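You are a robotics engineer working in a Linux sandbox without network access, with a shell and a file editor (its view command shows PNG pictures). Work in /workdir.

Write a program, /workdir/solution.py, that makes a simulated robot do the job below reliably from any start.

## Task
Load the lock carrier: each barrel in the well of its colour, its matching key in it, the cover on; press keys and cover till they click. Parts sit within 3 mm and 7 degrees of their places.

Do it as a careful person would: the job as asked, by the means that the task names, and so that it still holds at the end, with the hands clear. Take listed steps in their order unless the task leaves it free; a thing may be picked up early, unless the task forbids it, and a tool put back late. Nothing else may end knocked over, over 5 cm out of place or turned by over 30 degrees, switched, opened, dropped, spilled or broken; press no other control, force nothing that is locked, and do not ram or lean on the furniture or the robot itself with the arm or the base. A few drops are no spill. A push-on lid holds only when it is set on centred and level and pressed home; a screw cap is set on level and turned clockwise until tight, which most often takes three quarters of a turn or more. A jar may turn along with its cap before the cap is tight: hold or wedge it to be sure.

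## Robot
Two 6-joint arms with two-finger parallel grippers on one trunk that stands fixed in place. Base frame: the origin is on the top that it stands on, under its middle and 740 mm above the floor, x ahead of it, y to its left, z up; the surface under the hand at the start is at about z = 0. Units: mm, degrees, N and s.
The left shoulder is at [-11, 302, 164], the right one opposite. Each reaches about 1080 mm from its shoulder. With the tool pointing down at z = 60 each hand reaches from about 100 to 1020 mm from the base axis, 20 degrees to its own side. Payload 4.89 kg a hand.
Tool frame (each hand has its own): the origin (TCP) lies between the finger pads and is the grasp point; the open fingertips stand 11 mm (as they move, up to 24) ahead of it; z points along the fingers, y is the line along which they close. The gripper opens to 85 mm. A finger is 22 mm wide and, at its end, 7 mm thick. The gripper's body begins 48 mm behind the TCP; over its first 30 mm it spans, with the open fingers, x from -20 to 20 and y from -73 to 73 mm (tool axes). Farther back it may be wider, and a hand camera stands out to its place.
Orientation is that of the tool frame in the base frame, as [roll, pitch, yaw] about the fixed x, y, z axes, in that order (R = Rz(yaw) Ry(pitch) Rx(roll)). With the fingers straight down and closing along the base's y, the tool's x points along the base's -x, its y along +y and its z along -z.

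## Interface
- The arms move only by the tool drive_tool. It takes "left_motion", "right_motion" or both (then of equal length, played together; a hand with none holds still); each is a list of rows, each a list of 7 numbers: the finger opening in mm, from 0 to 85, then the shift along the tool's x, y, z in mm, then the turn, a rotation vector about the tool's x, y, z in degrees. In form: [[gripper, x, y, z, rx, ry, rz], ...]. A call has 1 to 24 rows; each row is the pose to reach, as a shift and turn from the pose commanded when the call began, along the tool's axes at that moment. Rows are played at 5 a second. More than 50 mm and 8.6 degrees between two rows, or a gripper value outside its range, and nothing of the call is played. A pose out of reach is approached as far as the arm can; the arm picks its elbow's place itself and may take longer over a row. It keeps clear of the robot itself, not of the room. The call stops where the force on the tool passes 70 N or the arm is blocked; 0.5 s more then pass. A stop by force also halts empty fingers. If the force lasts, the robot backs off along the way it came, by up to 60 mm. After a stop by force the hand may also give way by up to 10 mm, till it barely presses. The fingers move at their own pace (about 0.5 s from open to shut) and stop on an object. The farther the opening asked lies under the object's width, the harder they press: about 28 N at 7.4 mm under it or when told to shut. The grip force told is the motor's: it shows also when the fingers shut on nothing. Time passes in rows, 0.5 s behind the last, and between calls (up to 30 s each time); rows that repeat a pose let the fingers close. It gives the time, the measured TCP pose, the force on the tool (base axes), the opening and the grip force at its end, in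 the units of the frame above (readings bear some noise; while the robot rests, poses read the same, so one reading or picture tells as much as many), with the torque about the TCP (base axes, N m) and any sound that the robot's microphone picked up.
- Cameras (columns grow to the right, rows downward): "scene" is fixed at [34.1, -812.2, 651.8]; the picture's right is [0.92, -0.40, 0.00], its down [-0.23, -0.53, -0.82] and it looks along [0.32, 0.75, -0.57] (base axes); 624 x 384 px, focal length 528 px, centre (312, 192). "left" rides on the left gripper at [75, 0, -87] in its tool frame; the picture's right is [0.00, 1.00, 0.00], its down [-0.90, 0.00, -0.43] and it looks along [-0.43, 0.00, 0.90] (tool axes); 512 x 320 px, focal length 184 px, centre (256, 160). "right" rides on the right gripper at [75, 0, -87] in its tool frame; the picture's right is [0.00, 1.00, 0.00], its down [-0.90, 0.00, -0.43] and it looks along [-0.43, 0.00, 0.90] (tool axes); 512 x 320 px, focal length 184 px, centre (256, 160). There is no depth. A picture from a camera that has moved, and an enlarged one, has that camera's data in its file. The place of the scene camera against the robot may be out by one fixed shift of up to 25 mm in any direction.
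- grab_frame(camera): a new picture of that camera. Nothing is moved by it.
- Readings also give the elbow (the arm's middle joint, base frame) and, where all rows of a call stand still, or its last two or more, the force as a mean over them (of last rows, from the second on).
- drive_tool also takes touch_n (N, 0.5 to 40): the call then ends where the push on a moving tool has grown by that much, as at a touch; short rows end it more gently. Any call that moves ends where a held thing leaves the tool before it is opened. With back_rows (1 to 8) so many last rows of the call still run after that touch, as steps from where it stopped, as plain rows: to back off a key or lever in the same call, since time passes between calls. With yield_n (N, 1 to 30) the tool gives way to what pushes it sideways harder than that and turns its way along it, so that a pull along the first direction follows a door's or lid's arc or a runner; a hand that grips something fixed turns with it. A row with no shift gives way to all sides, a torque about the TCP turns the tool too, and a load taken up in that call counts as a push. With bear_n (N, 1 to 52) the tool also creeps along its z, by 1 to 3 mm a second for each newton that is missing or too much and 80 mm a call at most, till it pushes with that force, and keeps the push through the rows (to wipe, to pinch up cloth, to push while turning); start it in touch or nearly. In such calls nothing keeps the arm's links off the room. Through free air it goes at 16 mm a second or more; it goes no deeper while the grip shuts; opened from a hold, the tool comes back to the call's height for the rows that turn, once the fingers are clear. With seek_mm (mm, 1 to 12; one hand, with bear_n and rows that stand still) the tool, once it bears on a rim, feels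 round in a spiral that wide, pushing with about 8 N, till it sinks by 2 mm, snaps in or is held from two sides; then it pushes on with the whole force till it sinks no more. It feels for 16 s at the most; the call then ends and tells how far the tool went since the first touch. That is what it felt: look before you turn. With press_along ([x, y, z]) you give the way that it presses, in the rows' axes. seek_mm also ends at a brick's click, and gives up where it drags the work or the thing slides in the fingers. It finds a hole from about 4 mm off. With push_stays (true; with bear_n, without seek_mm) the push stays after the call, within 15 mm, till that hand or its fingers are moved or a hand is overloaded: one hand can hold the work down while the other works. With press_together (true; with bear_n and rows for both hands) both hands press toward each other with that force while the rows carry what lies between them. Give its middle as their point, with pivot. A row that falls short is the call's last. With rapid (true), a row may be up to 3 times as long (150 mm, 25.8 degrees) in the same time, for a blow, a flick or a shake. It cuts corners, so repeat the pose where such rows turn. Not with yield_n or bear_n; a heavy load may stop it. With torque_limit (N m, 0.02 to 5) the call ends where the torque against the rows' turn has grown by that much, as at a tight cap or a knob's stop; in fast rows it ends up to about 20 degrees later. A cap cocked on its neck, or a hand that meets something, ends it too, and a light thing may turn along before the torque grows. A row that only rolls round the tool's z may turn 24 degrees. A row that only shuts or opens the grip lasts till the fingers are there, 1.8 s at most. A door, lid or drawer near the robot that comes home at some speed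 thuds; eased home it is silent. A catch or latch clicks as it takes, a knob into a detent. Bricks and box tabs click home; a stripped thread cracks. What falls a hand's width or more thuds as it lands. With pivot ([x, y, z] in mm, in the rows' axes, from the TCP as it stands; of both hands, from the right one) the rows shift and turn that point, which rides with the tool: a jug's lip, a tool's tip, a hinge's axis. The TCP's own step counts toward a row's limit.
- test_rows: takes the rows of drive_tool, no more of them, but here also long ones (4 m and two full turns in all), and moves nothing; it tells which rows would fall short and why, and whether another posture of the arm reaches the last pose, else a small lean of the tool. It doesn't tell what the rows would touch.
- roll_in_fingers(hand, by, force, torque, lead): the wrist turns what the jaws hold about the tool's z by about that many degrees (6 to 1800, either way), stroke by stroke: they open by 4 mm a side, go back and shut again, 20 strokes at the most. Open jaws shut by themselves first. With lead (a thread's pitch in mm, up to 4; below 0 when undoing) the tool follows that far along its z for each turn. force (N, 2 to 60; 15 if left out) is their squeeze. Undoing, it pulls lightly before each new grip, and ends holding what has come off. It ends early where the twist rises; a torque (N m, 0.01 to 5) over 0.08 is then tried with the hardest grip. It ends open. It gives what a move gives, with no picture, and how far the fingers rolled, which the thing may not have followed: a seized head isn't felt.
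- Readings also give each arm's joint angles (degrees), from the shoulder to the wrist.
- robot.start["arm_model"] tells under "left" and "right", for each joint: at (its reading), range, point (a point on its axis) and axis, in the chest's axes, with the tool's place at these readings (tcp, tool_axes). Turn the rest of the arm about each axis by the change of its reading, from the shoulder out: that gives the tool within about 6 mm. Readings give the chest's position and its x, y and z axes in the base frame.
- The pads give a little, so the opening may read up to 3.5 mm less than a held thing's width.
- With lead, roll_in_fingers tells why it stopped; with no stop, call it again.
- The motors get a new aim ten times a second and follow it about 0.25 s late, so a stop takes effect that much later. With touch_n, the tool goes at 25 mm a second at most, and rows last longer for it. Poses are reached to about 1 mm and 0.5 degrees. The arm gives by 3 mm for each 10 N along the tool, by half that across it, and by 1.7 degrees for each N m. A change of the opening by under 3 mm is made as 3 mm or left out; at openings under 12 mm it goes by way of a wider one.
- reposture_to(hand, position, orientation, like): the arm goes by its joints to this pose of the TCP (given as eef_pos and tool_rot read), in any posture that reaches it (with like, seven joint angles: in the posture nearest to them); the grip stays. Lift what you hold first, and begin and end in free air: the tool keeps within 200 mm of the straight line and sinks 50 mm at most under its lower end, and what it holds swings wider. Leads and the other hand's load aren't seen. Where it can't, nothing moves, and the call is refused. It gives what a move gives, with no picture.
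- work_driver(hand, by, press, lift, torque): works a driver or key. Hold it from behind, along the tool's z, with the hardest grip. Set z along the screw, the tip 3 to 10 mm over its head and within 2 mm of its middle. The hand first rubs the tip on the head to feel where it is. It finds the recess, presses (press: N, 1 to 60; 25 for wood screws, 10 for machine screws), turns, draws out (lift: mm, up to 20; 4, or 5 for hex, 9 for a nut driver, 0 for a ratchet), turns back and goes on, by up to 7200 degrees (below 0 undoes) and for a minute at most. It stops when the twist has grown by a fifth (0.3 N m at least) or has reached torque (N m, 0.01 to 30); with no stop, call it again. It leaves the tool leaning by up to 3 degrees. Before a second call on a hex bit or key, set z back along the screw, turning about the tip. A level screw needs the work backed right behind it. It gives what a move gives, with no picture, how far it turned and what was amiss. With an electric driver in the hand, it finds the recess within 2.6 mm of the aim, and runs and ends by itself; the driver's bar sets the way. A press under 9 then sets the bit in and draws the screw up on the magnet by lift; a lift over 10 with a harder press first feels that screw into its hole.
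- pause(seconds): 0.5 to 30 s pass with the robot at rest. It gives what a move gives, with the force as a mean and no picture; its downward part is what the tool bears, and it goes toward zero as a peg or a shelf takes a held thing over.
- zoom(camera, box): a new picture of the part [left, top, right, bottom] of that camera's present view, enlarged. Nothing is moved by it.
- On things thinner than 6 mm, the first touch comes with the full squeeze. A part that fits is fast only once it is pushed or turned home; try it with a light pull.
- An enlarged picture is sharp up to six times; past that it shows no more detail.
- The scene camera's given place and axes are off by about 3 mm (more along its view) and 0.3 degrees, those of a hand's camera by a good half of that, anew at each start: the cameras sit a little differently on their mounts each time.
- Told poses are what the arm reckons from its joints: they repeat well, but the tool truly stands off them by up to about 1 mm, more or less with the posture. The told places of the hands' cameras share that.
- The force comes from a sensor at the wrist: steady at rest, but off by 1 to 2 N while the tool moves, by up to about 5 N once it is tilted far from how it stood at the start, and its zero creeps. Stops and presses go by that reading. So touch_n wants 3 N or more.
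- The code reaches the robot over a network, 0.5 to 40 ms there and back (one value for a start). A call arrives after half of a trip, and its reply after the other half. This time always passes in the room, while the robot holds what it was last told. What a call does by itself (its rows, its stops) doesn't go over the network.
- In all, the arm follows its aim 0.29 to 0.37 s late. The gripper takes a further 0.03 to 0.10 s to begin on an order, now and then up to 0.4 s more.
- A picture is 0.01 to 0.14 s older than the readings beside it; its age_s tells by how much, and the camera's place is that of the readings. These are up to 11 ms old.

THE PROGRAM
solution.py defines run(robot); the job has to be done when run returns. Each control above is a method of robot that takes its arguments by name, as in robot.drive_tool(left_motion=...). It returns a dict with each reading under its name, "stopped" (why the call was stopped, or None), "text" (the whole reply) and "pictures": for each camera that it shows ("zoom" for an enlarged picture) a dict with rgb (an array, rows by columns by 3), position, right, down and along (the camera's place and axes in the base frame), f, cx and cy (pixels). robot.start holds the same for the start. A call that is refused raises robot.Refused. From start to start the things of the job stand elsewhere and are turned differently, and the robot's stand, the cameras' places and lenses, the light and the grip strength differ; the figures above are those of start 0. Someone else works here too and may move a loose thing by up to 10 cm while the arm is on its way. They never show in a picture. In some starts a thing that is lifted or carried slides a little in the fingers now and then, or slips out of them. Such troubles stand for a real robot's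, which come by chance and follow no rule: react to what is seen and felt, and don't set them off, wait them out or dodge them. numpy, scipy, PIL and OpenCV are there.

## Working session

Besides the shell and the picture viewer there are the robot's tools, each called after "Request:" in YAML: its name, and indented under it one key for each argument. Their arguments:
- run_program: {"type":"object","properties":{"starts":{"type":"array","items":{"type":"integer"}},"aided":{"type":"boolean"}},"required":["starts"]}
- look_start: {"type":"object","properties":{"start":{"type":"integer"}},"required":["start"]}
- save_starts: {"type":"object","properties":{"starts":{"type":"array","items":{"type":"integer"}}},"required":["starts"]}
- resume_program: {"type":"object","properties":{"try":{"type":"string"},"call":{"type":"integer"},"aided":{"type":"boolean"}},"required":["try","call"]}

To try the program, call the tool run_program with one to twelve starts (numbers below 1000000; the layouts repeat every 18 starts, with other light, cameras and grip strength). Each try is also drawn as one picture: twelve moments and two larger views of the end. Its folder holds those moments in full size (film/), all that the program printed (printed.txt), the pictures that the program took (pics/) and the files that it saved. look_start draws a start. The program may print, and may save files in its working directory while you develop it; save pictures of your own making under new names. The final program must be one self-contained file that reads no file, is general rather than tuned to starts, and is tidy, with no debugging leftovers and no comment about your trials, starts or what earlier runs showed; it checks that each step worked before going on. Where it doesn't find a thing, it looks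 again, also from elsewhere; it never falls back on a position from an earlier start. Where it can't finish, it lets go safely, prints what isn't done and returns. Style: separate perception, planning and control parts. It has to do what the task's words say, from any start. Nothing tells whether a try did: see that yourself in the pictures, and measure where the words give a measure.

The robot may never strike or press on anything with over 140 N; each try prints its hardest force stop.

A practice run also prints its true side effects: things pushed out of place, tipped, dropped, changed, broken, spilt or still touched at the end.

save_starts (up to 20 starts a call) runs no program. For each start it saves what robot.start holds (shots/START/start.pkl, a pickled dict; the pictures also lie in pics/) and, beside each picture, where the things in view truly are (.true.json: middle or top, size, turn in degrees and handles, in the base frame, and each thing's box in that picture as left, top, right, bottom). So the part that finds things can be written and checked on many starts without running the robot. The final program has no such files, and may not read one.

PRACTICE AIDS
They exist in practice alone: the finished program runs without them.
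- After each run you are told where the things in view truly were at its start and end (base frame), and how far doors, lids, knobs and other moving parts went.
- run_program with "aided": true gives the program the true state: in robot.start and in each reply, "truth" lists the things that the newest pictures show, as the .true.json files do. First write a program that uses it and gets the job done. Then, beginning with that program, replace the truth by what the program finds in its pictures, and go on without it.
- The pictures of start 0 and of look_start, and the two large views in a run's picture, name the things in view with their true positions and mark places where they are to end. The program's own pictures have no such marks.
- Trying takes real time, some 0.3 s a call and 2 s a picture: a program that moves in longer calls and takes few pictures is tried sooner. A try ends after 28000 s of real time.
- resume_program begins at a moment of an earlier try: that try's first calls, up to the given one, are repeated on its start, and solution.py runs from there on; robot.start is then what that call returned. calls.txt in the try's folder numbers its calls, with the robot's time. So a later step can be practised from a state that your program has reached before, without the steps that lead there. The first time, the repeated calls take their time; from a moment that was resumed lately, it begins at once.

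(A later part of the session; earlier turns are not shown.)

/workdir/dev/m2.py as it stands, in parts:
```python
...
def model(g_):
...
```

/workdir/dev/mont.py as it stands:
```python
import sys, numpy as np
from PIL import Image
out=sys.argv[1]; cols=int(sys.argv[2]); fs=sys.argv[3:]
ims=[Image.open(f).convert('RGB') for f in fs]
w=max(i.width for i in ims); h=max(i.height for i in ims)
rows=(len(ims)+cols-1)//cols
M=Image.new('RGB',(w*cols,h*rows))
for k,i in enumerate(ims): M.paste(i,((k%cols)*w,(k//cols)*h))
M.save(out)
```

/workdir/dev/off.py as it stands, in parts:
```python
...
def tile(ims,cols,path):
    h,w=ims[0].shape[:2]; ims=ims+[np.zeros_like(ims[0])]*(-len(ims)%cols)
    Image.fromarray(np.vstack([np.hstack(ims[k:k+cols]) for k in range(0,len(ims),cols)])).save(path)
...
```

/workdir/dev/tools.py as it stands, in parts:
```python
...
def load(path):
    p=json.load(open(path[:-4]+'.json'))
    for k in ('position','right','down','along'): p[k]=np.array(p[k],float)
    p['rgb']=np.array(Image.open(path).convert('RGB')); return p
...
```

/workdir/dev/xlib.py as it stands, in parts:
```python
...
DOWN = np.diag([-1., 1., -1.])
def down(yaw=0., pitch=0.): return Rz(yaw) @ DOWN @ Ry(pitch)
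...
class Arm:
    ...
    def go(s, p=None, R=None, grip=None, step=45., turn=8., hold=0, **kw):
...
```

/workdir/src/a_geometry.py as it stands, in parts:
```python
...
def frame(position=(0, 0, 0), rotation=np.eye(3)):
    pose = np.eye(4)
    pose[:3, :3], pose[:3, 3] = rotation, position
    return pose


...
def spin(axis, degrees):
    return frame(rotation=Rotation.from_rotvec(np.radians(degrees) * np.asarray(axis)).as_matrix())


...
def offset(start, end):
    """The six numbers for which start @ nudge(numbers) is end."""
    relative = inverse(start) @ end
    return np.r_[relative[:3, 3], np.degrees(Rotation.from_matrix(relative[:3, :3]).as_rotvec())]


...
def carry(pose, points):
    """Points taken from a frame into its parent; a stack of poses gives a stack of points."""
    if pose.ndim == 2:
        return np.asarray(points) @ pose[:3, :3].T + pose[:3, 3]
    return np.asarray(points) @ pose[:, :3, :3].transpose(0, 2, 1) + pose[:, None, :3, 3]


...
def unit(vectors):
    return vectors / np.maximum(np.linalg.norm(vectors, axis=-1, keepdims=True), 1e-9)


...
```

View /workdir/pics/m2.png

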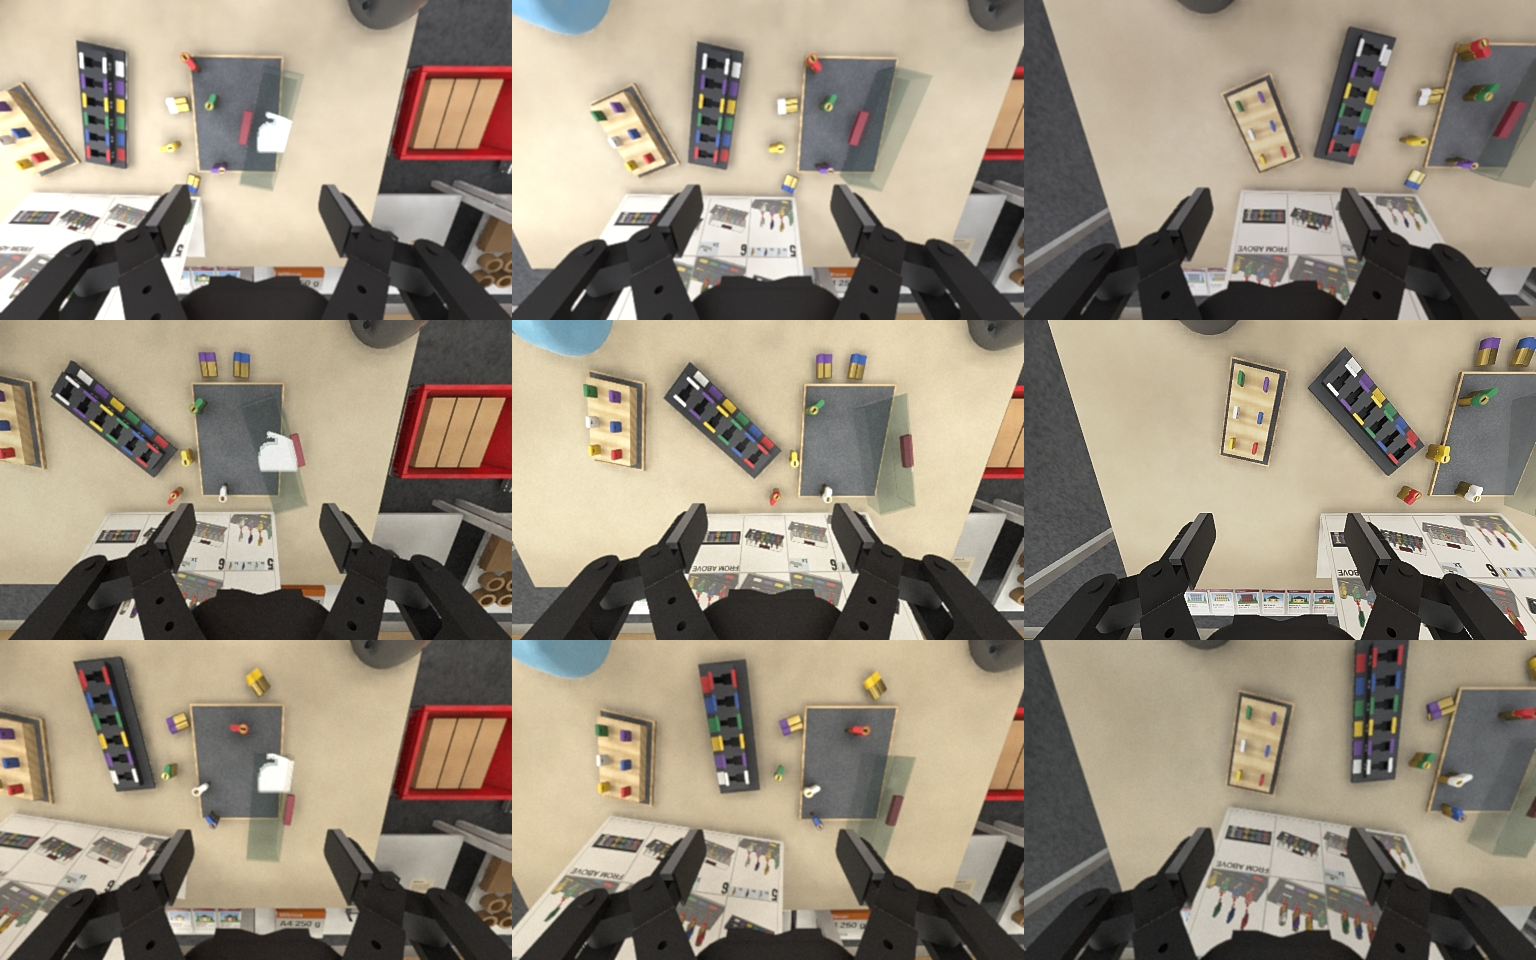

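```bash
cd /workdir; cat > src/e_arm.py <<'EOF'


# ======================================================================================
# Planning: the arms
# ======================================================================================

UPPER_ARM, FOREARM, WRIST_LINK, WRIST_OFFSET, TOOL_LENGTH = 425.0, 392.2, 100.0, 134.0, 242.0


def dot(first, second):
    return (first * second).sum(-1)


class Linkage:
    """The kinematics of an arm with its elbow up. All methods take and give stacks.

    The six angles (radians) are the heading of the arm, the shoulder, the elbow, the wrist's bend
    in the arm's plane, its bend out of that plane and its roll.
    """

    def __init__(self, model, chest):
        self.base = np.add(model["point"][0], chest)
        self.inward = -np.sign(self.base[1])
        heading_range, shoulder, _, elbow, bend, _, roll = model["range"]
        limits = np.array([heading_range, shoulder, elbow, bend, (-72, 72), roll]) + (3, -3)
        self.low, self.high = np.radians(limits).T

    @staticmethod
    def _plane(angle):
        ahead = np.stack([np.cos(angle), np.sin(angle), np.zeros_like(angle)], -1)
        return ahead, np.cross(Z, ahead)

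    def angles(self, tools):
        """The angles that reach tool poses, and whether they are within the joints' ranges."""
        forward = tools[:, :3, 2]
        wrist = tools[:, :3, 3] - TOOL_LENGTH * forward - self.base
        aside = self.inward * WRIST_OFFSET / np.maximum(np.hypot(wrist[:, 0], wrist[:, 1]), WRIST_OFFSET)
        turn = np.arctan2(wrist[:, 1], wrist[:, 0]) - np.arcsin(aside)
        ahead, across = self._plane(turn)
        link = unit(np.cross(forward, across))
        out, up = dot(wrist - WRIST_LINK * link, ahead), (wrist - WRIST_LINK * link)[:, 2]
        cosine = (out ** 2 + up ** 2 - UPPER_ARM ** 2 - FOREARM ** 2) / (2 * UPPER_ARM * FOREARM)
        elbow = np.arccos(np.clip(cosine, -1, 1))
        shoulder = np.arctan2(out, up) - np.arctan2(FOREARM * np.sin(elbow), UPPER_ARM + FOREARM * np.cos(elbow))
        bend = shoulder + elbow + np.arctan2(link[:, 2], dot(link, ahead))
        roll = np.arctan2(dot(np.cross(-link, tools[:, :3, 0]), forward), dot(-link, tools[:, :3, 0]))
        angles = np.stack([turn, shoulder, elbow, bend, np.arcsin(np.clip(dot(forward, across), -1, 1)), roll], -1)
        within = ((angles > self.low) & (angles < self.high)).all(-1)
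        return angles, within & (cosine < 0.96) & (np.abs(aside) < 0.9)

    def _chain(self, angles):
        turn, shoulder, elbow, bend, swing, roll = angles.T[..., None]
        ahead, across = self._plane(turn[:, 0])
        at_elbow = self.base + UPPER_ARM * (np.sin(shoulder) * ahead + np.cos(shoulder) * Z)
        at_wrist = at_elbow + FOREARM * (np.sin(shoulder + elbow) * ahead + np.cos(shoulder + elbow) * Z)
        link = np.cos(bend - shoulder - elbow) * ahead + np.sin(bend - shoulder - elbow) * Z
        forward = np.cos(swing) * np.cross(across, link) + np.sin(swing) * across
        sideways = -np.cos(roll) * link - np.sin(roll) * np.cross(forward, link)
        return at_elbow, at_wrist, self.inward * WRIST_OFFSET * across, link, forward, sideways

    def tools(self, angles):
        _, at_wrist, aside, link, forward, sideways = self._chain(angles)
        tools = np.tile(np.eye(4), (len(angles), 1, 1))
        tools[:, :3, 0], tools[:, :3, 1], tools[:, :3, 2] = sideways, np.cross(forward, sideways), forward
        tools[:, :3, 3] = at_wrist + aside + WRIST_LINK * link + TOOL_LENGTH * forward
        return tools

    def links(self, angles):
        """Rods (from, to, radius) that stand for the foot, shoulder and upper arm, then forearm and wrist."""
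        at_elbow, at_wrist, aside, link, forward, _ = self._chain(angles)
        base, centre = np.broadcast_to(self.base, aside.shape), at_wrist + aside + WRIST_LINK * link
        return [(base * (1, 1, 0), base, 70), (base, base + 1.1 * aside, 66), (base + aside, at_elbow + aside, 56),
                (at_elbow, at_wrist, 44), (at_wrist, at_wrist + aside, 46), (at_wrist + aside - 25 * link, centre, 44),
                (centre - 25 * forward, centre + 60 * forward, 44)]
EOF
cat > dev/x7.py <<'EOF'
import pickle
def run(robot):
    rng = np.random.default_rng(0)
    st = robot.start
    def tool(rep, s): return frame(rep[s + '_eef_pos'], Rotation.from_euler('xyz', rep[s + '_tool_rot'], degrees=True).as_matrix())
    K = {s: Linkage(st['arm_model'][s], st['chest position']) for s in ('left', 'right')}
    for s in K:
        a, ok = K[s].angles(tool(st, s)[None]); print(np.degrees(a).round(1), ok, st[s + '_joint angles'], np.abs(K[s].tools(a)[0] - tool(st, s)).max())
    L = Arm(robot, 'left'); R = Arm(robot, 'right')
    data = []
    for s, A, O, park in (('right', R, L, [520, 330, 330]), ('left', L, R, [520, -430, 330])):
        O.go(park, down(0)); A.go([430, 150 * (1 if s == 'left' else -1), 300], down(0))
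        rep = A.last; T0 = tool(rep, s); o = 'left' if s == 'right' else 'right'; TO = tool(rep, o)
        a0 = K[s].angles(T0[None])[0][0]
        n = 0
        while n < 450:
            p = [rng.uniform(60, 330), rng.uniform(-430, 430), rng.uniform(40, 200)]
            T = frame(p) @ spin(Z, rng.uniform(-180, 180)) @ frame(rotation=DOWN) @ spin(Y, rng.choice([0, 0, 0, 25, -25, 45, -45, -70]))
            a, ok = K[s].angles(T[None])
            if not ok[0]: continue
            n += 1
            A_ = a0 + np.linspace(0, 1, 21)[1:, None] ** 0.6 * (a[0] - a0)
            Ts = K[s].tools(A_)
            rows = [[40., *offset(T0, t).tolist()] for t in Ts]
            try: r = robot.test_rows(**{s + '_motion': rows})['text']
            except robot.Refused as e: r = 'REF ' + str(e)
            data.append((s, A_, Ts, TO, r))
    pickle.dump(data, open('reach.pkl', 'wb'))
EOF
cat src/a_geometry.py src/e_arm.py dev/xlib.py dev/x7.py > solution.py
```

```text
(no output)
```

Request:
run_program:
  starts: [0]

```text
start 0: the program ran to its end; ended at 18 s after 904 calls; force stops 0; side effects: none; picture: runs/010_start0/film.png
truly, at the start (base frame, mm): lock carrier middle [277.0, -73.0, 17.0], turned 134.0 degrees; red lock barrel middle [220.0, 118.0, 30.0], turned 54.0 degrees; blue lock barrel middle [216.0, 170.0, 30.0], turned 55.0 degrees; green lock barrel middle [350.0, 87.0, 30.0], turned -159.0 degrees; yellow lock barrel middle [255.0, 223.0, 30.0], turned -153.0 degrees; purple lock barrel middle [272.0, 154.0, 30.0], turned -153.0 degrees; white lock barrel middle [435.0, 149.0, 30.0], turned 45.0 degrees; red door key middle [308.0, -250.0, 32.0], turned -77.0 degrees; blue door key middle [253.0, -263.0, 32.0], turned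 -77.0 degrees; green door key middle [209.0, -318.0, 32.0], turned -77.0 degrees; yellow door key middle [318.0, -293.0, 32.0], turned -77.0 degrees; purple door key middle [199.0, -275.0, 32.0], turned -77.0 degrees; white door key middle [263.0, -306.0, 32.0], turned -77.0 degrees; clear carrier cover middle [422.0, 253.0, 37.0], turned 15.0 degrees; lock carrier leaflet middle [606.0, -113.0, 133.0], turned -89.0 degrees; barrel board middle [330.0, 173.0, 5.0], turned -91.0 degrees
truly, at the end (base frame, mm): lock carrier middle [277.0, -73.0, 17.0], turned 134.0 degrees; red lock barrel middle [220.0, 118.0, 30.0], turned 54.0 degrees; blue lock barrel middle [216.0, 170.0, 30.0], turned 55.0 degrees; green lock barrel middle [350.0, 87.0, 30.0], turned -159.0 degrees; yellow lock barrel middle [255.0, 223.0, 30.0], turned -153.0 degrees; purple lock barrel middle [272.0, 154.0, 30.0], turned -153.0 degrees; white lock barrel middle [435.0, 149.0, 30.0], turned 45.0 degrees; red door key middle [308.0, -250.0, 32.0], turned -77.0 degrees; blue door key middle [253.0, -263.0, 32.0], turned -77.0 degrees; green door key middle [209.0, -318.0, 32.0], turned -77.0 degrees; yellow door key middle [318.0, -293.0, 32.0], turned -77.0 degrees; purple door key middle [199.0, -275.0, 32.0], turned -77.0 degrees; white door key middle [263.0, -306.0, 32.0], turned -77.0 degrees; clear carrier cover middle [422.0, 253.0, 37.0], turned 15.0 degrees; barrel board middle [330.0, 173.0, 5.0], turned -91.0 degrees; lock carrier leaflet middle [606.0, -113.0, 133.0], turned -89.0 degrees
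[[-30.8  10.   87.2  97.2  -0.  -30.9]] [ True] [30.8, 10.0, 0.0, 87.2, 97.2, 90.0, 30.9] 5.684341886080802e-14
[[-23.8 -10.1 106.3  96.3   0.  -23.8]] [ True] [-23.8, -10.1, 0.0, 106.4, 96.4, 89.9, -23.8] 1.1368683772161603e-13
```

```bash
cd /workdir; ls runs/010_start0; python - <<'EOF'
import pickle,re,collections
d=pickle.load(open('runs/010_start0/reach.pkl','rb'))
c=collections.Counter(re.sub(r'[-\d.]+','#',x[4])[:170] for x in d)
for k,v in c.most_common(12): print(v,repr(k))
for x in d:
    if 'short' in x[4]: print(x[4][:700]); break
EOF
```

```text
calls.txt
film
film.png
pics
printed.txt
reach.pkl
solution.py
541 'every row is in reach'
22 'left hand would fall short: row #, #, #, #, #, # (row #: the arm would meet the other arm; short by # mm and # degrees; no clear posture reaches the last pose from here)'
13 'right hand would fall short: row #, #, #, # (row #: the arm would meet the other arm; short by # mm and # degrees; no clear posture reaches the last pose from here)'
13 'left hand would fall short: row #, #, #, #, #, #, # (row #: the arm would meet the other arm; short by # mm and # degrees; no clear posture reaches the last pose from her'
12 'right hand would fall short: row #, #, #, #, # (row #: the arm would meet the other arm; short by # mm and # degrees; no clear posture reaches the last pose from here)'
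11 'left hand would fall short: row #, #, #, # (row #: the arm would meet the other arm; short by # mm and # degrees; no clear posture reaches the last pose from here)'
11 'left hand would fall short: row #, #, #, #, # (row #: the arm would meet the other arm; short by # mm and # degrees; no clear posture reaches the last pose from here)'
10 'left hand would fall short: row #, #, #, #, #, #, #, # (row #: the arm would meet the other arm; short by # mm and # degrees; no clear posture reaches the last pose from '
9 'right hand would fall short: row #, # (row #: joint # at its end (# is at the shoulder); short by # mm and # degrees; another posture of the arm reaches the last pose)'
9 'left hand would fall short: row #, # (row #: the arm would meet the other arm; short by # mm and # degrees; no clear posture reaches the last pose from here)'
9 'left hand would fall short: row # (row #: the arm would meet the other arm; short by # mm and # degrees; no clear posture reaches the last pose from here; it does with th'
8 'right hand would fall short: row #, #, #, #, #, #, # (row #: the arm would meet the other arm; short by # mm and # degrees; no clear posture reaches the last pose from he'
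right hand would fall short: row 19, 20 (row 19: joint 6 at its end (1 is at the shoulder); short by 2.0 mm and 27.0 degrees; another posture of the arm reaches the last pose)
```

```bash
cd /workdir; cat > dev/r1.py <<'EOF'
exec(open('/workdir/dev/off.py').read())
import pickle,re,collections
d=pickle.load(open('runs/010_start0/reach.pkl','rb'))
st=pickle.load(open('shots/0/start.pkl','rb'))
K={s:Linkage(st['arm_model'][s],st['chest position']) for s in ('left','right')}
S=[]
for s,A,Ts,TO,r in d:
    m=re.search(r'\(row (\d+): ([^;]*);',r)
    if m:
        k=int(m[1])-1; S.append((s,A[k],Ts[k],TO,m[2])); 
        if k: S.append((s,A[k-1],Ts[k-1],TO,'ok'))
    elif r.startswith('every'): S.append((s,A[-1],Ts[-1],TO,'ok'))
    else: print(r[:200])
print(collections.Counter((x[0],x[4]) for x in S))
np.set_printoptions(suppress=True,linewidth=200)
for why in set(x[4] for x in S):
    if 'joint' in why or 'reach' in why:
        print(why)
        for x in [x for x in S if x[4]==why][:8]: print('  ',x[0],np.degrees(x[1]).round(0),x[2][:3,3].round(0))
pickle.dump(S,open('dev/reachS.pkl','wb'))
ok=np.degrees([x[1] for x in S if x[4]=='ok']); print(ok.min(0),ok.max(0))
EOF
python dev/r1.py
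```

```text
Counter({('right', 'ok'): 450, ('left', 'ok'): 450, ('left', 'the arm would meet the other arm'): 114, ('right', 'the arm would meet the other arm'): 82, ('right', "the arm would meet the robot's body"): 51, ('left', 'joint 6 at its end (1 is at the shoulder)'): 40, ('right', 'joint 6 at its end (1 is at the shoulder)'): 38, ('left', "the arm would meet the robot's body"): 34})
joint 6 at its end (1 is at the shoulder)
   right [  24.  -17.  152.  135.   -0. -157.] [ 240. -195.   53.]
   right [  48.   -3.  135.  132.   -0. -133.] [206. -53.  84.]
   right [  59.  -10.  138.  129.   -0. -127.] [120. -65.  96.]
   right [  47.  -16.  140.  144.   -3. -135.] [233. -59. 159.]
   right [  42.   14.   96.   71.    9. -146.] [244. -23. 194.]
   right [  48.   22.   88.   90.    9. -134.] [290.  98. 163.]
   right [  60.    3.  112.  115.   -0. -125.] [183.  60. 180.]
   right [  51.   20.  129.  185.   -9. -132.] [343.  79.  90.]
[ -84.27643853  -60.74934483   27.98086018   48.37489707  -68.90312968 -171.39575311] [ 95.15574038  62.45467351 158.58196961 258.16766319  68.73788513 171.62326442]
```

```bash
cd /workdir; cat > dev/r2.py <<'EOF'
exec(open('/workdir/dev/off.py').read())
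import pickle
np.set_printoptions(suppress=True,linewidth=200)
S=pickle.load(open('dev/reachS.pkl','rb')); st=pickle.load(open('shots/0/start.pkl','rb'))
K={s:Linkage(st['arm_model'][s],st['chest position']) for s in ('left','right')}
def rods(s,a):
    r=[(p[0],q[0],w) for p,q,w in K[s].links(a[None])]; T=K[s].tools(a[None])[0]
    for p,q,w in [((0,0,-200),(0,0,-110),38),((0,-40,-60),(0,40,-60),28),((0,-25,5),(0,25,5),16),((50,0,-115),(81,0,-99),20)]:
        r.append((carry(T,p),carry(T,q),w))
    return r
def gap(a,b):
    t=np.linspace(0,1,25)[:,None]; P=a[0]+t*(a[1]-a[0]); Q=b[0]+t*(b[1]-b[0])
    return np.linalg.norm(P[:,None]-Q,axis=2).min()-a[2]-b[2]
nm='foot shoulder upper fore w1 w2 w3 body palm fing cam'.split()
out=[]
for s,a,T,TO,why in S:
    if 'joint' in why: continue
    o='left' if s=='right' else 'right'
    A=rods(s,a); B=rods(o,K[o].angles(TO[None])[0][0])
    own=min((gap(A[i],A[j]),nm[i],nm[j]) for i in range(4,11) for j in range(3))
    wr=min((gap(A[i],A[3]),nm[i],'fore') for i in range(7,11))
    oth=min((gap(x,y),nm[i],nm[j]) for i,x in enumerate(A) for j,y in enumerate(B))
    mast=min((gap(x,(np.array([0,0,0.]),np.array([0,0,800.]),0)),nm[i]) for i,x in enumerate(A))
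    out.append((why[-9:],own,wr,oth,mast,s,T,a))
f=lambda t:'%.0f %s'%(t[0],'-'.join(t[1:]))
print('body fails')
for x in sorted([x for x in out if 'body' in x[0]],key=lambda x:x[1][0])[::2]: print(' ',x[5][0],f(x[1]),'|',f(x[2]),'|',f(x[4]),x[6][:3,3].round(0),np.degrees(x[7]).round(0))
ok=[x for x in out if x[0]=='ok']
for k in (1,2,3,4): print('ok least',[f(t) for t in sorted(x[k] for x in ok)[:14]])
print('other fails',[f(t) for t in sorted(x[3] for x in out if 'arm' in x[0])[-16:]],np.percentile([x[3][0] for x in out if 'arm' in x[0]],[10,50,90]))
EOF
python dev/r2.py
```

```text
body fails
  r -11 fing-shoulder | 82 body-fore | 55 upper [ 161. -421.  216.] [-49. -45. 134.  60. -14. 117.]
  l -1 fing-shoulder | 92 body-fore | 100 upper [224. 367. 165.] [ 41. -37. 139.  70.  -3.  -9.]
  l 1 cam-shoulder | 90 body-fore | 212 shoulder [199. 277. 106.] [ -4. -53. 154. 101.   0.  30.]
  l 2 cam-shoulder | 90 body-fore | 212 shoulder [177. 278. 139.] [ -4. -59. 149.  90.   0.  -9.]
  r 2 fing-shoulder | 94 body-fore | 124 upper [ 219. -333.  211.] [-34. -50. 135.  67.   6.  19.]
  r 5 fing-shoulder | 101 body-fore | 210 upper [ 179. -221.  204.] [-12. -49. 138.  66.  21.  31.]
  l 6 cam-shoulder | 92 body-fore | 207 upper [230. 428.  62.] [ 62. -19. 149.  91.  -3.  -5.]
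  r 8 w2-upper | 109 body-fore | 70 fing [108. -21. 133.] [ 39. -18. 160. 170.  37. -49.]
  l 9 cam-shoulder | 85 body-fore | 212 shoulder [134. 302. 111.] [-14. -42. 148.  85.   9.  17.]
  r 9 fing-shoulder | 81 body-fore | 211 shoulder [ 153. -348.  220.] [  4. -52. 136.  70. -17. 113.]
  l 12 fing-shoulder | 93 body-fore | 216 shoulder [171. 270. 163.] [  4. -26. 136.  70.  -5.  -7.]
  r 12 w2-upper | 75 body-fore | 211 shoulder [ 224. -350.   79.] [ 13. -41. 160. 123. -25. -98.]
  l 14 fing-shoulder | 75 body-fore | 220 shoulder [152. 344. 147.] [ -25.  -30.  142.   79.   25. -136.]
  r 15 fing-shoulder | 86 body-fore | 153 upper [ 193. -377.  139.] [-28. -35. 142.  77.  -8.  -2.]
  r 16 fing-foot | 34 cam-fore | 175 w3 [ 138. -351.  230.] [ 41. -50. 138.  71. -33. -45.]
  r 17 fing-shoulder | 90 body-fore | 89 upper [ 230. -390.  162.] [-41. -63. 146.  83.  -0. -26.]
  l 18 palm-shoulder | 90 body-fore | 173 cam [ 85. 233. 111.] [ -37.  -57.  153.   96.    0. -146.]
  l 20 fing-shoulder | 95 body-fore | 115 upper [252. 349. 171.] [ 36. -43. 140.  77.  -9. -22.]
  r 21 w2-upper | 90 body-fore | 174 palm [  88. -204.   56.] [  45.  -39.  159.  120.    0. -104.]
  r 21 palm-shoulder | 106 body-fore | 233 shoulder [ 191. -191.   68.] [ -18.    0.  150.   86.   31. -161.]
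  r 22 palm-foot | 59 body-fore | 211 shoulder [ 203. -420.  106.] [ 11. -32. 155. 105. -42. 117.]
  r 22 palm-shoulder | 103 body-fore | 154 fing [  74. -178.  104.] [  15.   -1.  142.   75.   23. -165.]
  r 24 fing-shoulder | 90 body-fore | 213 shoulder [ 184. -287.  200.] [ -1. -59. 140.  81.  -0. 120.]
  r 24 palm-shoulder | 100 body-fore | 176 upper [ 268. -332.   84.] [ -42.  -19.  147.   87.   17. -156.]
  r 24 palm-shoulder | 90 body-fore | 213 shoulder [ 168. -252.  137.] [ 15. -54. 149.  95.  -0. 121.]
  r 25 palm-shoulder | 90 body-fore | 206 upper [ 226. -320.  169.] [-13. -56. 145.  89.  -0.  94.]
  r 28 fing-shoulder | 90 body-fore | 163 cam [ 112. -239.  192.] [ 29. -57. 141.  84.  -0.  95.]
  r 28 fing-shoulder | 90 body-fore | 213 shoulder [ 192. -287.  190.] [  -0.  -58.  142.   84.   -0. -113.]
  r 30 fing-shoulder | 90 body-fore | 211 shoulder [ 179. -274.  200.] [  6. -57. 140.  83.  -0. -84.]
  l 33 palm-shoulder | 90 body-fore | 211 shoulder [200. 264. 139.] [ -9. -50. 148.  98.   0.  95.]
  r 61 fing-shoulder | 102 body-fore | 79 upper [ 306. -346.  233.] [-42. -57. 138.  81.  21.  80.]
  r 76 w1-foot | 101 body-fore | 40 palm [85. 68. 72.] [ 42.  46. 151. 241.  61. -42.]
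  r 102 w2-upper | 56 body-fore | 58 palm [107. -96. 148.] [  88.  -10.  145.  142.  -45. -100.]
  l 155 w2-upper | 66 body-fore | -17 w3 [140.  23. 140.] [-80.  -1. 135. 142.  36. -64.]
  r 157 w2-upper | 72 cam-fore | -25 w3 [ 96. -32.  97.] [ 79.  -0. 134. 135. -23. -83.]
  r 160 w2-upper | 65 body-fore | -33 w3 [153. -49. 121.] [ 77.   0. 133. 133. -36.  78.]
  r 172 w2-upper | 54 body-fore | -19 w3 [233.  46.  52.] [ 74.  37. 135. 213. -46.  32.]
  r 184 w2-upper | 74 body-fore | -29 w2 [138. 112. 114.] [ 79.  17. 130. 179. -27.  33.]
  l 218 w2-upper | 50 body-fore | -31 w2 [171.  58. 185.] [ -81.    4.  120.   97.   50. -103.]
  r 226 w2-upper | 70 body-fore | -27 w2 [178. 137. 105.] [ 77.  20. 118. 158. -32.  48.]
  r 239 w2-upper | 28 cam-fore | -26 w1 [154.  58. 147.] [ 81.  14. 112. 116. -40. -66.]
  l 247 w2-upper | 36 cam-fore | -26 w2 [117.  -3. 135.] [-82.  14. 109.  95.  33.  41.]
  l 256 w2-upper | 48 body-fore | 33 w1 [143. -20.  80.] [ -87.   31.  104.   85.   52. -140.]
ok least ['5 fing-shoulder', '6 fing-shoulder', '11 cam-shoulder', '13 cam-shoulder', '16 fing-shoulder', '16 cam-shoulder', '17 cam-shoulder', '17 palm-shoulder', '17 fing-shoulder', '18 fing-shoulder', '19 fing-shoulder', '19 cam-shoulder', '19 fing-shoulder', '19 w2-upper']
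ok least ['23 cam-fore', '23 cam-fore', '25 cam-fore', '25 cam-fore', '26 cam-fore', '26 cam-fore', '27 cam-fore', '29 cam-fore', '29 cam-fore', '31 cam-fore', '31 body-fore', '32 cam-fore', '32 cam-fore', '32 cam-fore']
ok least ['-13 w2-upper', '-10 w2-upper', '-10 w3-upper', '-10 w1-upper', '-9 w2-upper', '-8 w3-upper', '-8 w3-upper', '-6 w2-upper', '-5 w1-upper', '-4 w3-w2', '-4 w3-w2', '-3 w2-upper', '-3 w3-cam', '-3 w2-upper']
ok least ['-34 w2', '-30 w2', '-29 w2', '-29 w2', '-29 w2', '-25 w3', '-24 w3', '-21 w3', '-20 w2', '-18 w3', '-16 w2', '-14 w2', '-14 w2', '-11 w2']
other fails ['24 palm-upper', '24 palm-upper', '24 fing-shoulder', '25 palm-upper', '25 palm-upper', '26 palm-shoulder', '26 palm-upper', '26 fing-shoulder', '28 palm-shoulder', '29 palm-shoulder', '29 fing-shoulder', '32 body-shoulder', '32 palm-upper', '51 fing-shoulder', '53 w3-fing', '72 fing-shoulder'] [-21.24261497   6.87913542  21.79547056]
```

```bash
cd /workdir; cat >> dev/r2.py <<'EOF'
print('----')
for tag,sel in (('fail',[x for x in out if 'body' in x[0] and x[1][0]>34]),('ok',sorted(ok,key=lambda x:x[4][0])[:14])):
  for x in sel:
    A=rods(x[5],x[7]); best=[]
    for i,r in enumerate(A):
        t=np.linspace(0,1,25)[:,None]; P=r[0]+t*(r[1]-r[0]); k=np.hypot(P[:,0],P[:,1]).argmin(); g=np.hypot(*P[k,:2])-r[2]
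        if g<70: best.append('%s %s g%.0f'%(nm[i],P[k].round(0).astype(int).tolist(),g))
    print(tag,'; '.join(best))
EOF
python dev/r2.py | sed -n '/----/,$p' | cut -c1-230;  python dev/mont.py pics/m2.png 3 shots/{1,2,4,5,7,9}/pics/000_scene.png
```

```text
----
fail w1 [1, 15, 347] g-31; w2 [-12, 2, 350] g-32; w3 [38, 101, 290] g64
fail palm [68, 1, 92] g40
fail w1 [-7, -64, 243] g18; w2 [5, -2, 282] g-39; w3 [-5, 10, 315] g-33; body [31, 35, 264] g9; cam [37, 36, 135] g32
fail w1 [21, -49, 260] g8; w2 [32, -10, 198] g-10; w3 [24, 20, 184] g-13; body [59, -27, 161] g27
fail fore [93, -10, 366] g50; w1 [3, 50, 327] g4; w2 [-37, 40, 348] g11; w3 [4, 63, 217] g20; body [33, 29, 198] g6; palm [46, -49, 173] g39; cam [25, 24, 111] g14
fail w1 [-3, -98, 291] g52; w2 [18, -7, 254] g-25; w3 [2, 1, 265] g-42; body [49, -24, 231] g17
fail w1 [18, 6, 266] g-27; w2 [17, -2, 263] g-27; w3 [25, 94, 319] g53
fail w1 [15, -85, 113] g40; w2 [35, -12, 178] g-7; w3 [15, -18, 191] g-21; body [69, -2, 156] g31
fail w3 [-21, -108, 277] g66; body [11, -105, 245] g67; palm [61, -60, 191] g57
fail w2 [4, -20, 321] g-24; w3 [-3, -19, 337] g-25; body [20, -22, 282] g-9; palm [75, -23, 153] g51
fail w1 [-8, -112, 318] g66; w2 [14, -14, 316] g-24; w3 [0, -11, 336] g-33; body [38, -20, 282] g5; cam [30, -38, 154] g29
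fail w1 [7, -97, 286] g51; w2 [19, -48, 200] g8; w3 [9, -28, 210] g-15; body [36, -83, 183] g52
fail 
fail w1 [2, -84, 331] g38; w2 [20, -7, 332] g-23; w3 [15, 16, 356] g-23; body [42, 10, 295] g6; cam [12, 16, 169] g0
fail w1 [62, -30, 357] g23; w2 [64, -24, 354] g25; w3 [89, 31, 261] g50; body [82, 1, 195] g44; palm [39, -11, 150] g12; fing [48, -41, 91] g47; cam [73, -41, 221] g64
fail w1 [4, -26, 361] g-19; w2 [-15, -7, 373] g-27; w3 [29, -88, 270] g49; body [59, -59, 225] g45; palm [59, -4, 178] g31; cam [85, -28, 254] g70
fail 
fail w1 [3, -32, 311] g-14; w2 [-11, -12, 324] g-27; w3 [29, -87, 214] g48; body [58, -50, 160] g38; palm [44, -2, 120] g16; cam [74, -19, 197] g57
fail w1 [5, 39, 212] g-6; w2 [13, 3, 242] g-30; w3 [11, -25, 292] g-17; body [41, -58, 243] g33; cam [47, -64, 114] g59
fail w1 [-6, 40, 353] g-5; w2 [-5, -1, 298] g-39; w3 [7, -4, 262] g-36; body [16, 12, 252] g-18; cam [28, 63, 168] g49
fail w1 [16, -13, 269] g-25; w2 [12, 5, 264] g-31; w3 [21, -105, 317] g63
fail upper [-86, 90, 396] g68
fail fore [85, 8, 333] g41; w1 [6, -77, 252] g32; w2 [-45, -64, 272] g34; body [54, -81, 127] g59; palm [77, -17, 108] g51
fail w1 [-5, 48, 368] g2; w2 [-9, 0, 344] g-35; w3 [18, -30, 306] g-9; body [28, -24, 299] g-1; cam [48, 21, 179] g33
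fail w2 [-44, 104, 321] g69; w3 [-18, 70, 278] g28; body [13, 30, 227] g-6; palm [13, -15, 192] g-8; fing [43, -50, 146] g50; cam [-11, 61, 195] g42
fail w2 [-4, 27, 335] g-17; w3 [0, 27, 329] g-17; body [21, 26, 301] g-4; cam [18, 42, 174] g26
ok w1 [7, 17, 354] g-27; w2 [3, -2, 358] g-40
ok w1 [9, -35, 320] g-10; w2 [5, -13, 332] g-30; w3 [48, -88, 224] g56; body [73, -53, 171] g52; palm [58, -6, 126] g30
ok w1 [4, -29, 368] g-16; w2 [0, -7, 379] g-37; w3 [47, -88, 277] g56; body [69, -65, 239] g57; palm [71, -5, 182] g43
ok w1 [3, 42, 376] g-4; w2 [11, 5, 357] g-32; w3 [28, -41, 326] g6; body [49, -27, 307] g19; cam [62, 20, 187] g45
ok w1 [5, 35, 360] g-10; w2 [12, 3, 319] g-32; w3 [25, -13, 273] g-16; body [34, 6, 260] g-3; cam [28, 61, 143] g47
ok w1 [-7, 115, 328] g70; w2 [15, 19, 342] g-19; w3 [1, 19, 362] g-25; body [39, 19, 307] g6; cam [32, 38, 180] g30
ok w1 [-4, -111, 325] g65; w2 [20, -14, 327] g-20; w3 [10, -12, 350] g-28; body [35, -16, 288] g1; palm [83, -34, 157] g61
ok w1 [7, -104, 326] g58; w2 [34, -7, 324] g-10; w3 [20, -3, 345] g-24; body [57, -14, 290] g20; cam [44, -34, 162] g36
ok w1 [7, -57, 251] g12; w2 [19, -4, 284] g-24; w3 [13, 17, 322] g-22; body [49, 41, 271] g26; cam [53, 38, 141] g45
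ok w1 [13, -90, 300] g45; w2 [35, -10, 268] g-8; w3 [20, 10, 279] g-21; body [67, -18, 240] g32
ok w1 [20, 34, 221] g-7; w2 [27, 5, 244] g-17; w3 [28, -31, 300] g-2; body [58, -63, 250] g48
ok w1 [35, 17, 330] g-7; w2 [29, -7, 330] g-14; cam [4, 55, 187] g35
ok w1 [35, -15, 280] g-8; w2 [28, 8, 273] g-14
ok w1 [13, -80, 336] g35; w2 [32, -8, 338] g-11; w3 [29, 19, 361] g-9; body [56, 13, 300] g19; cam [24, 17, 175] g9
```

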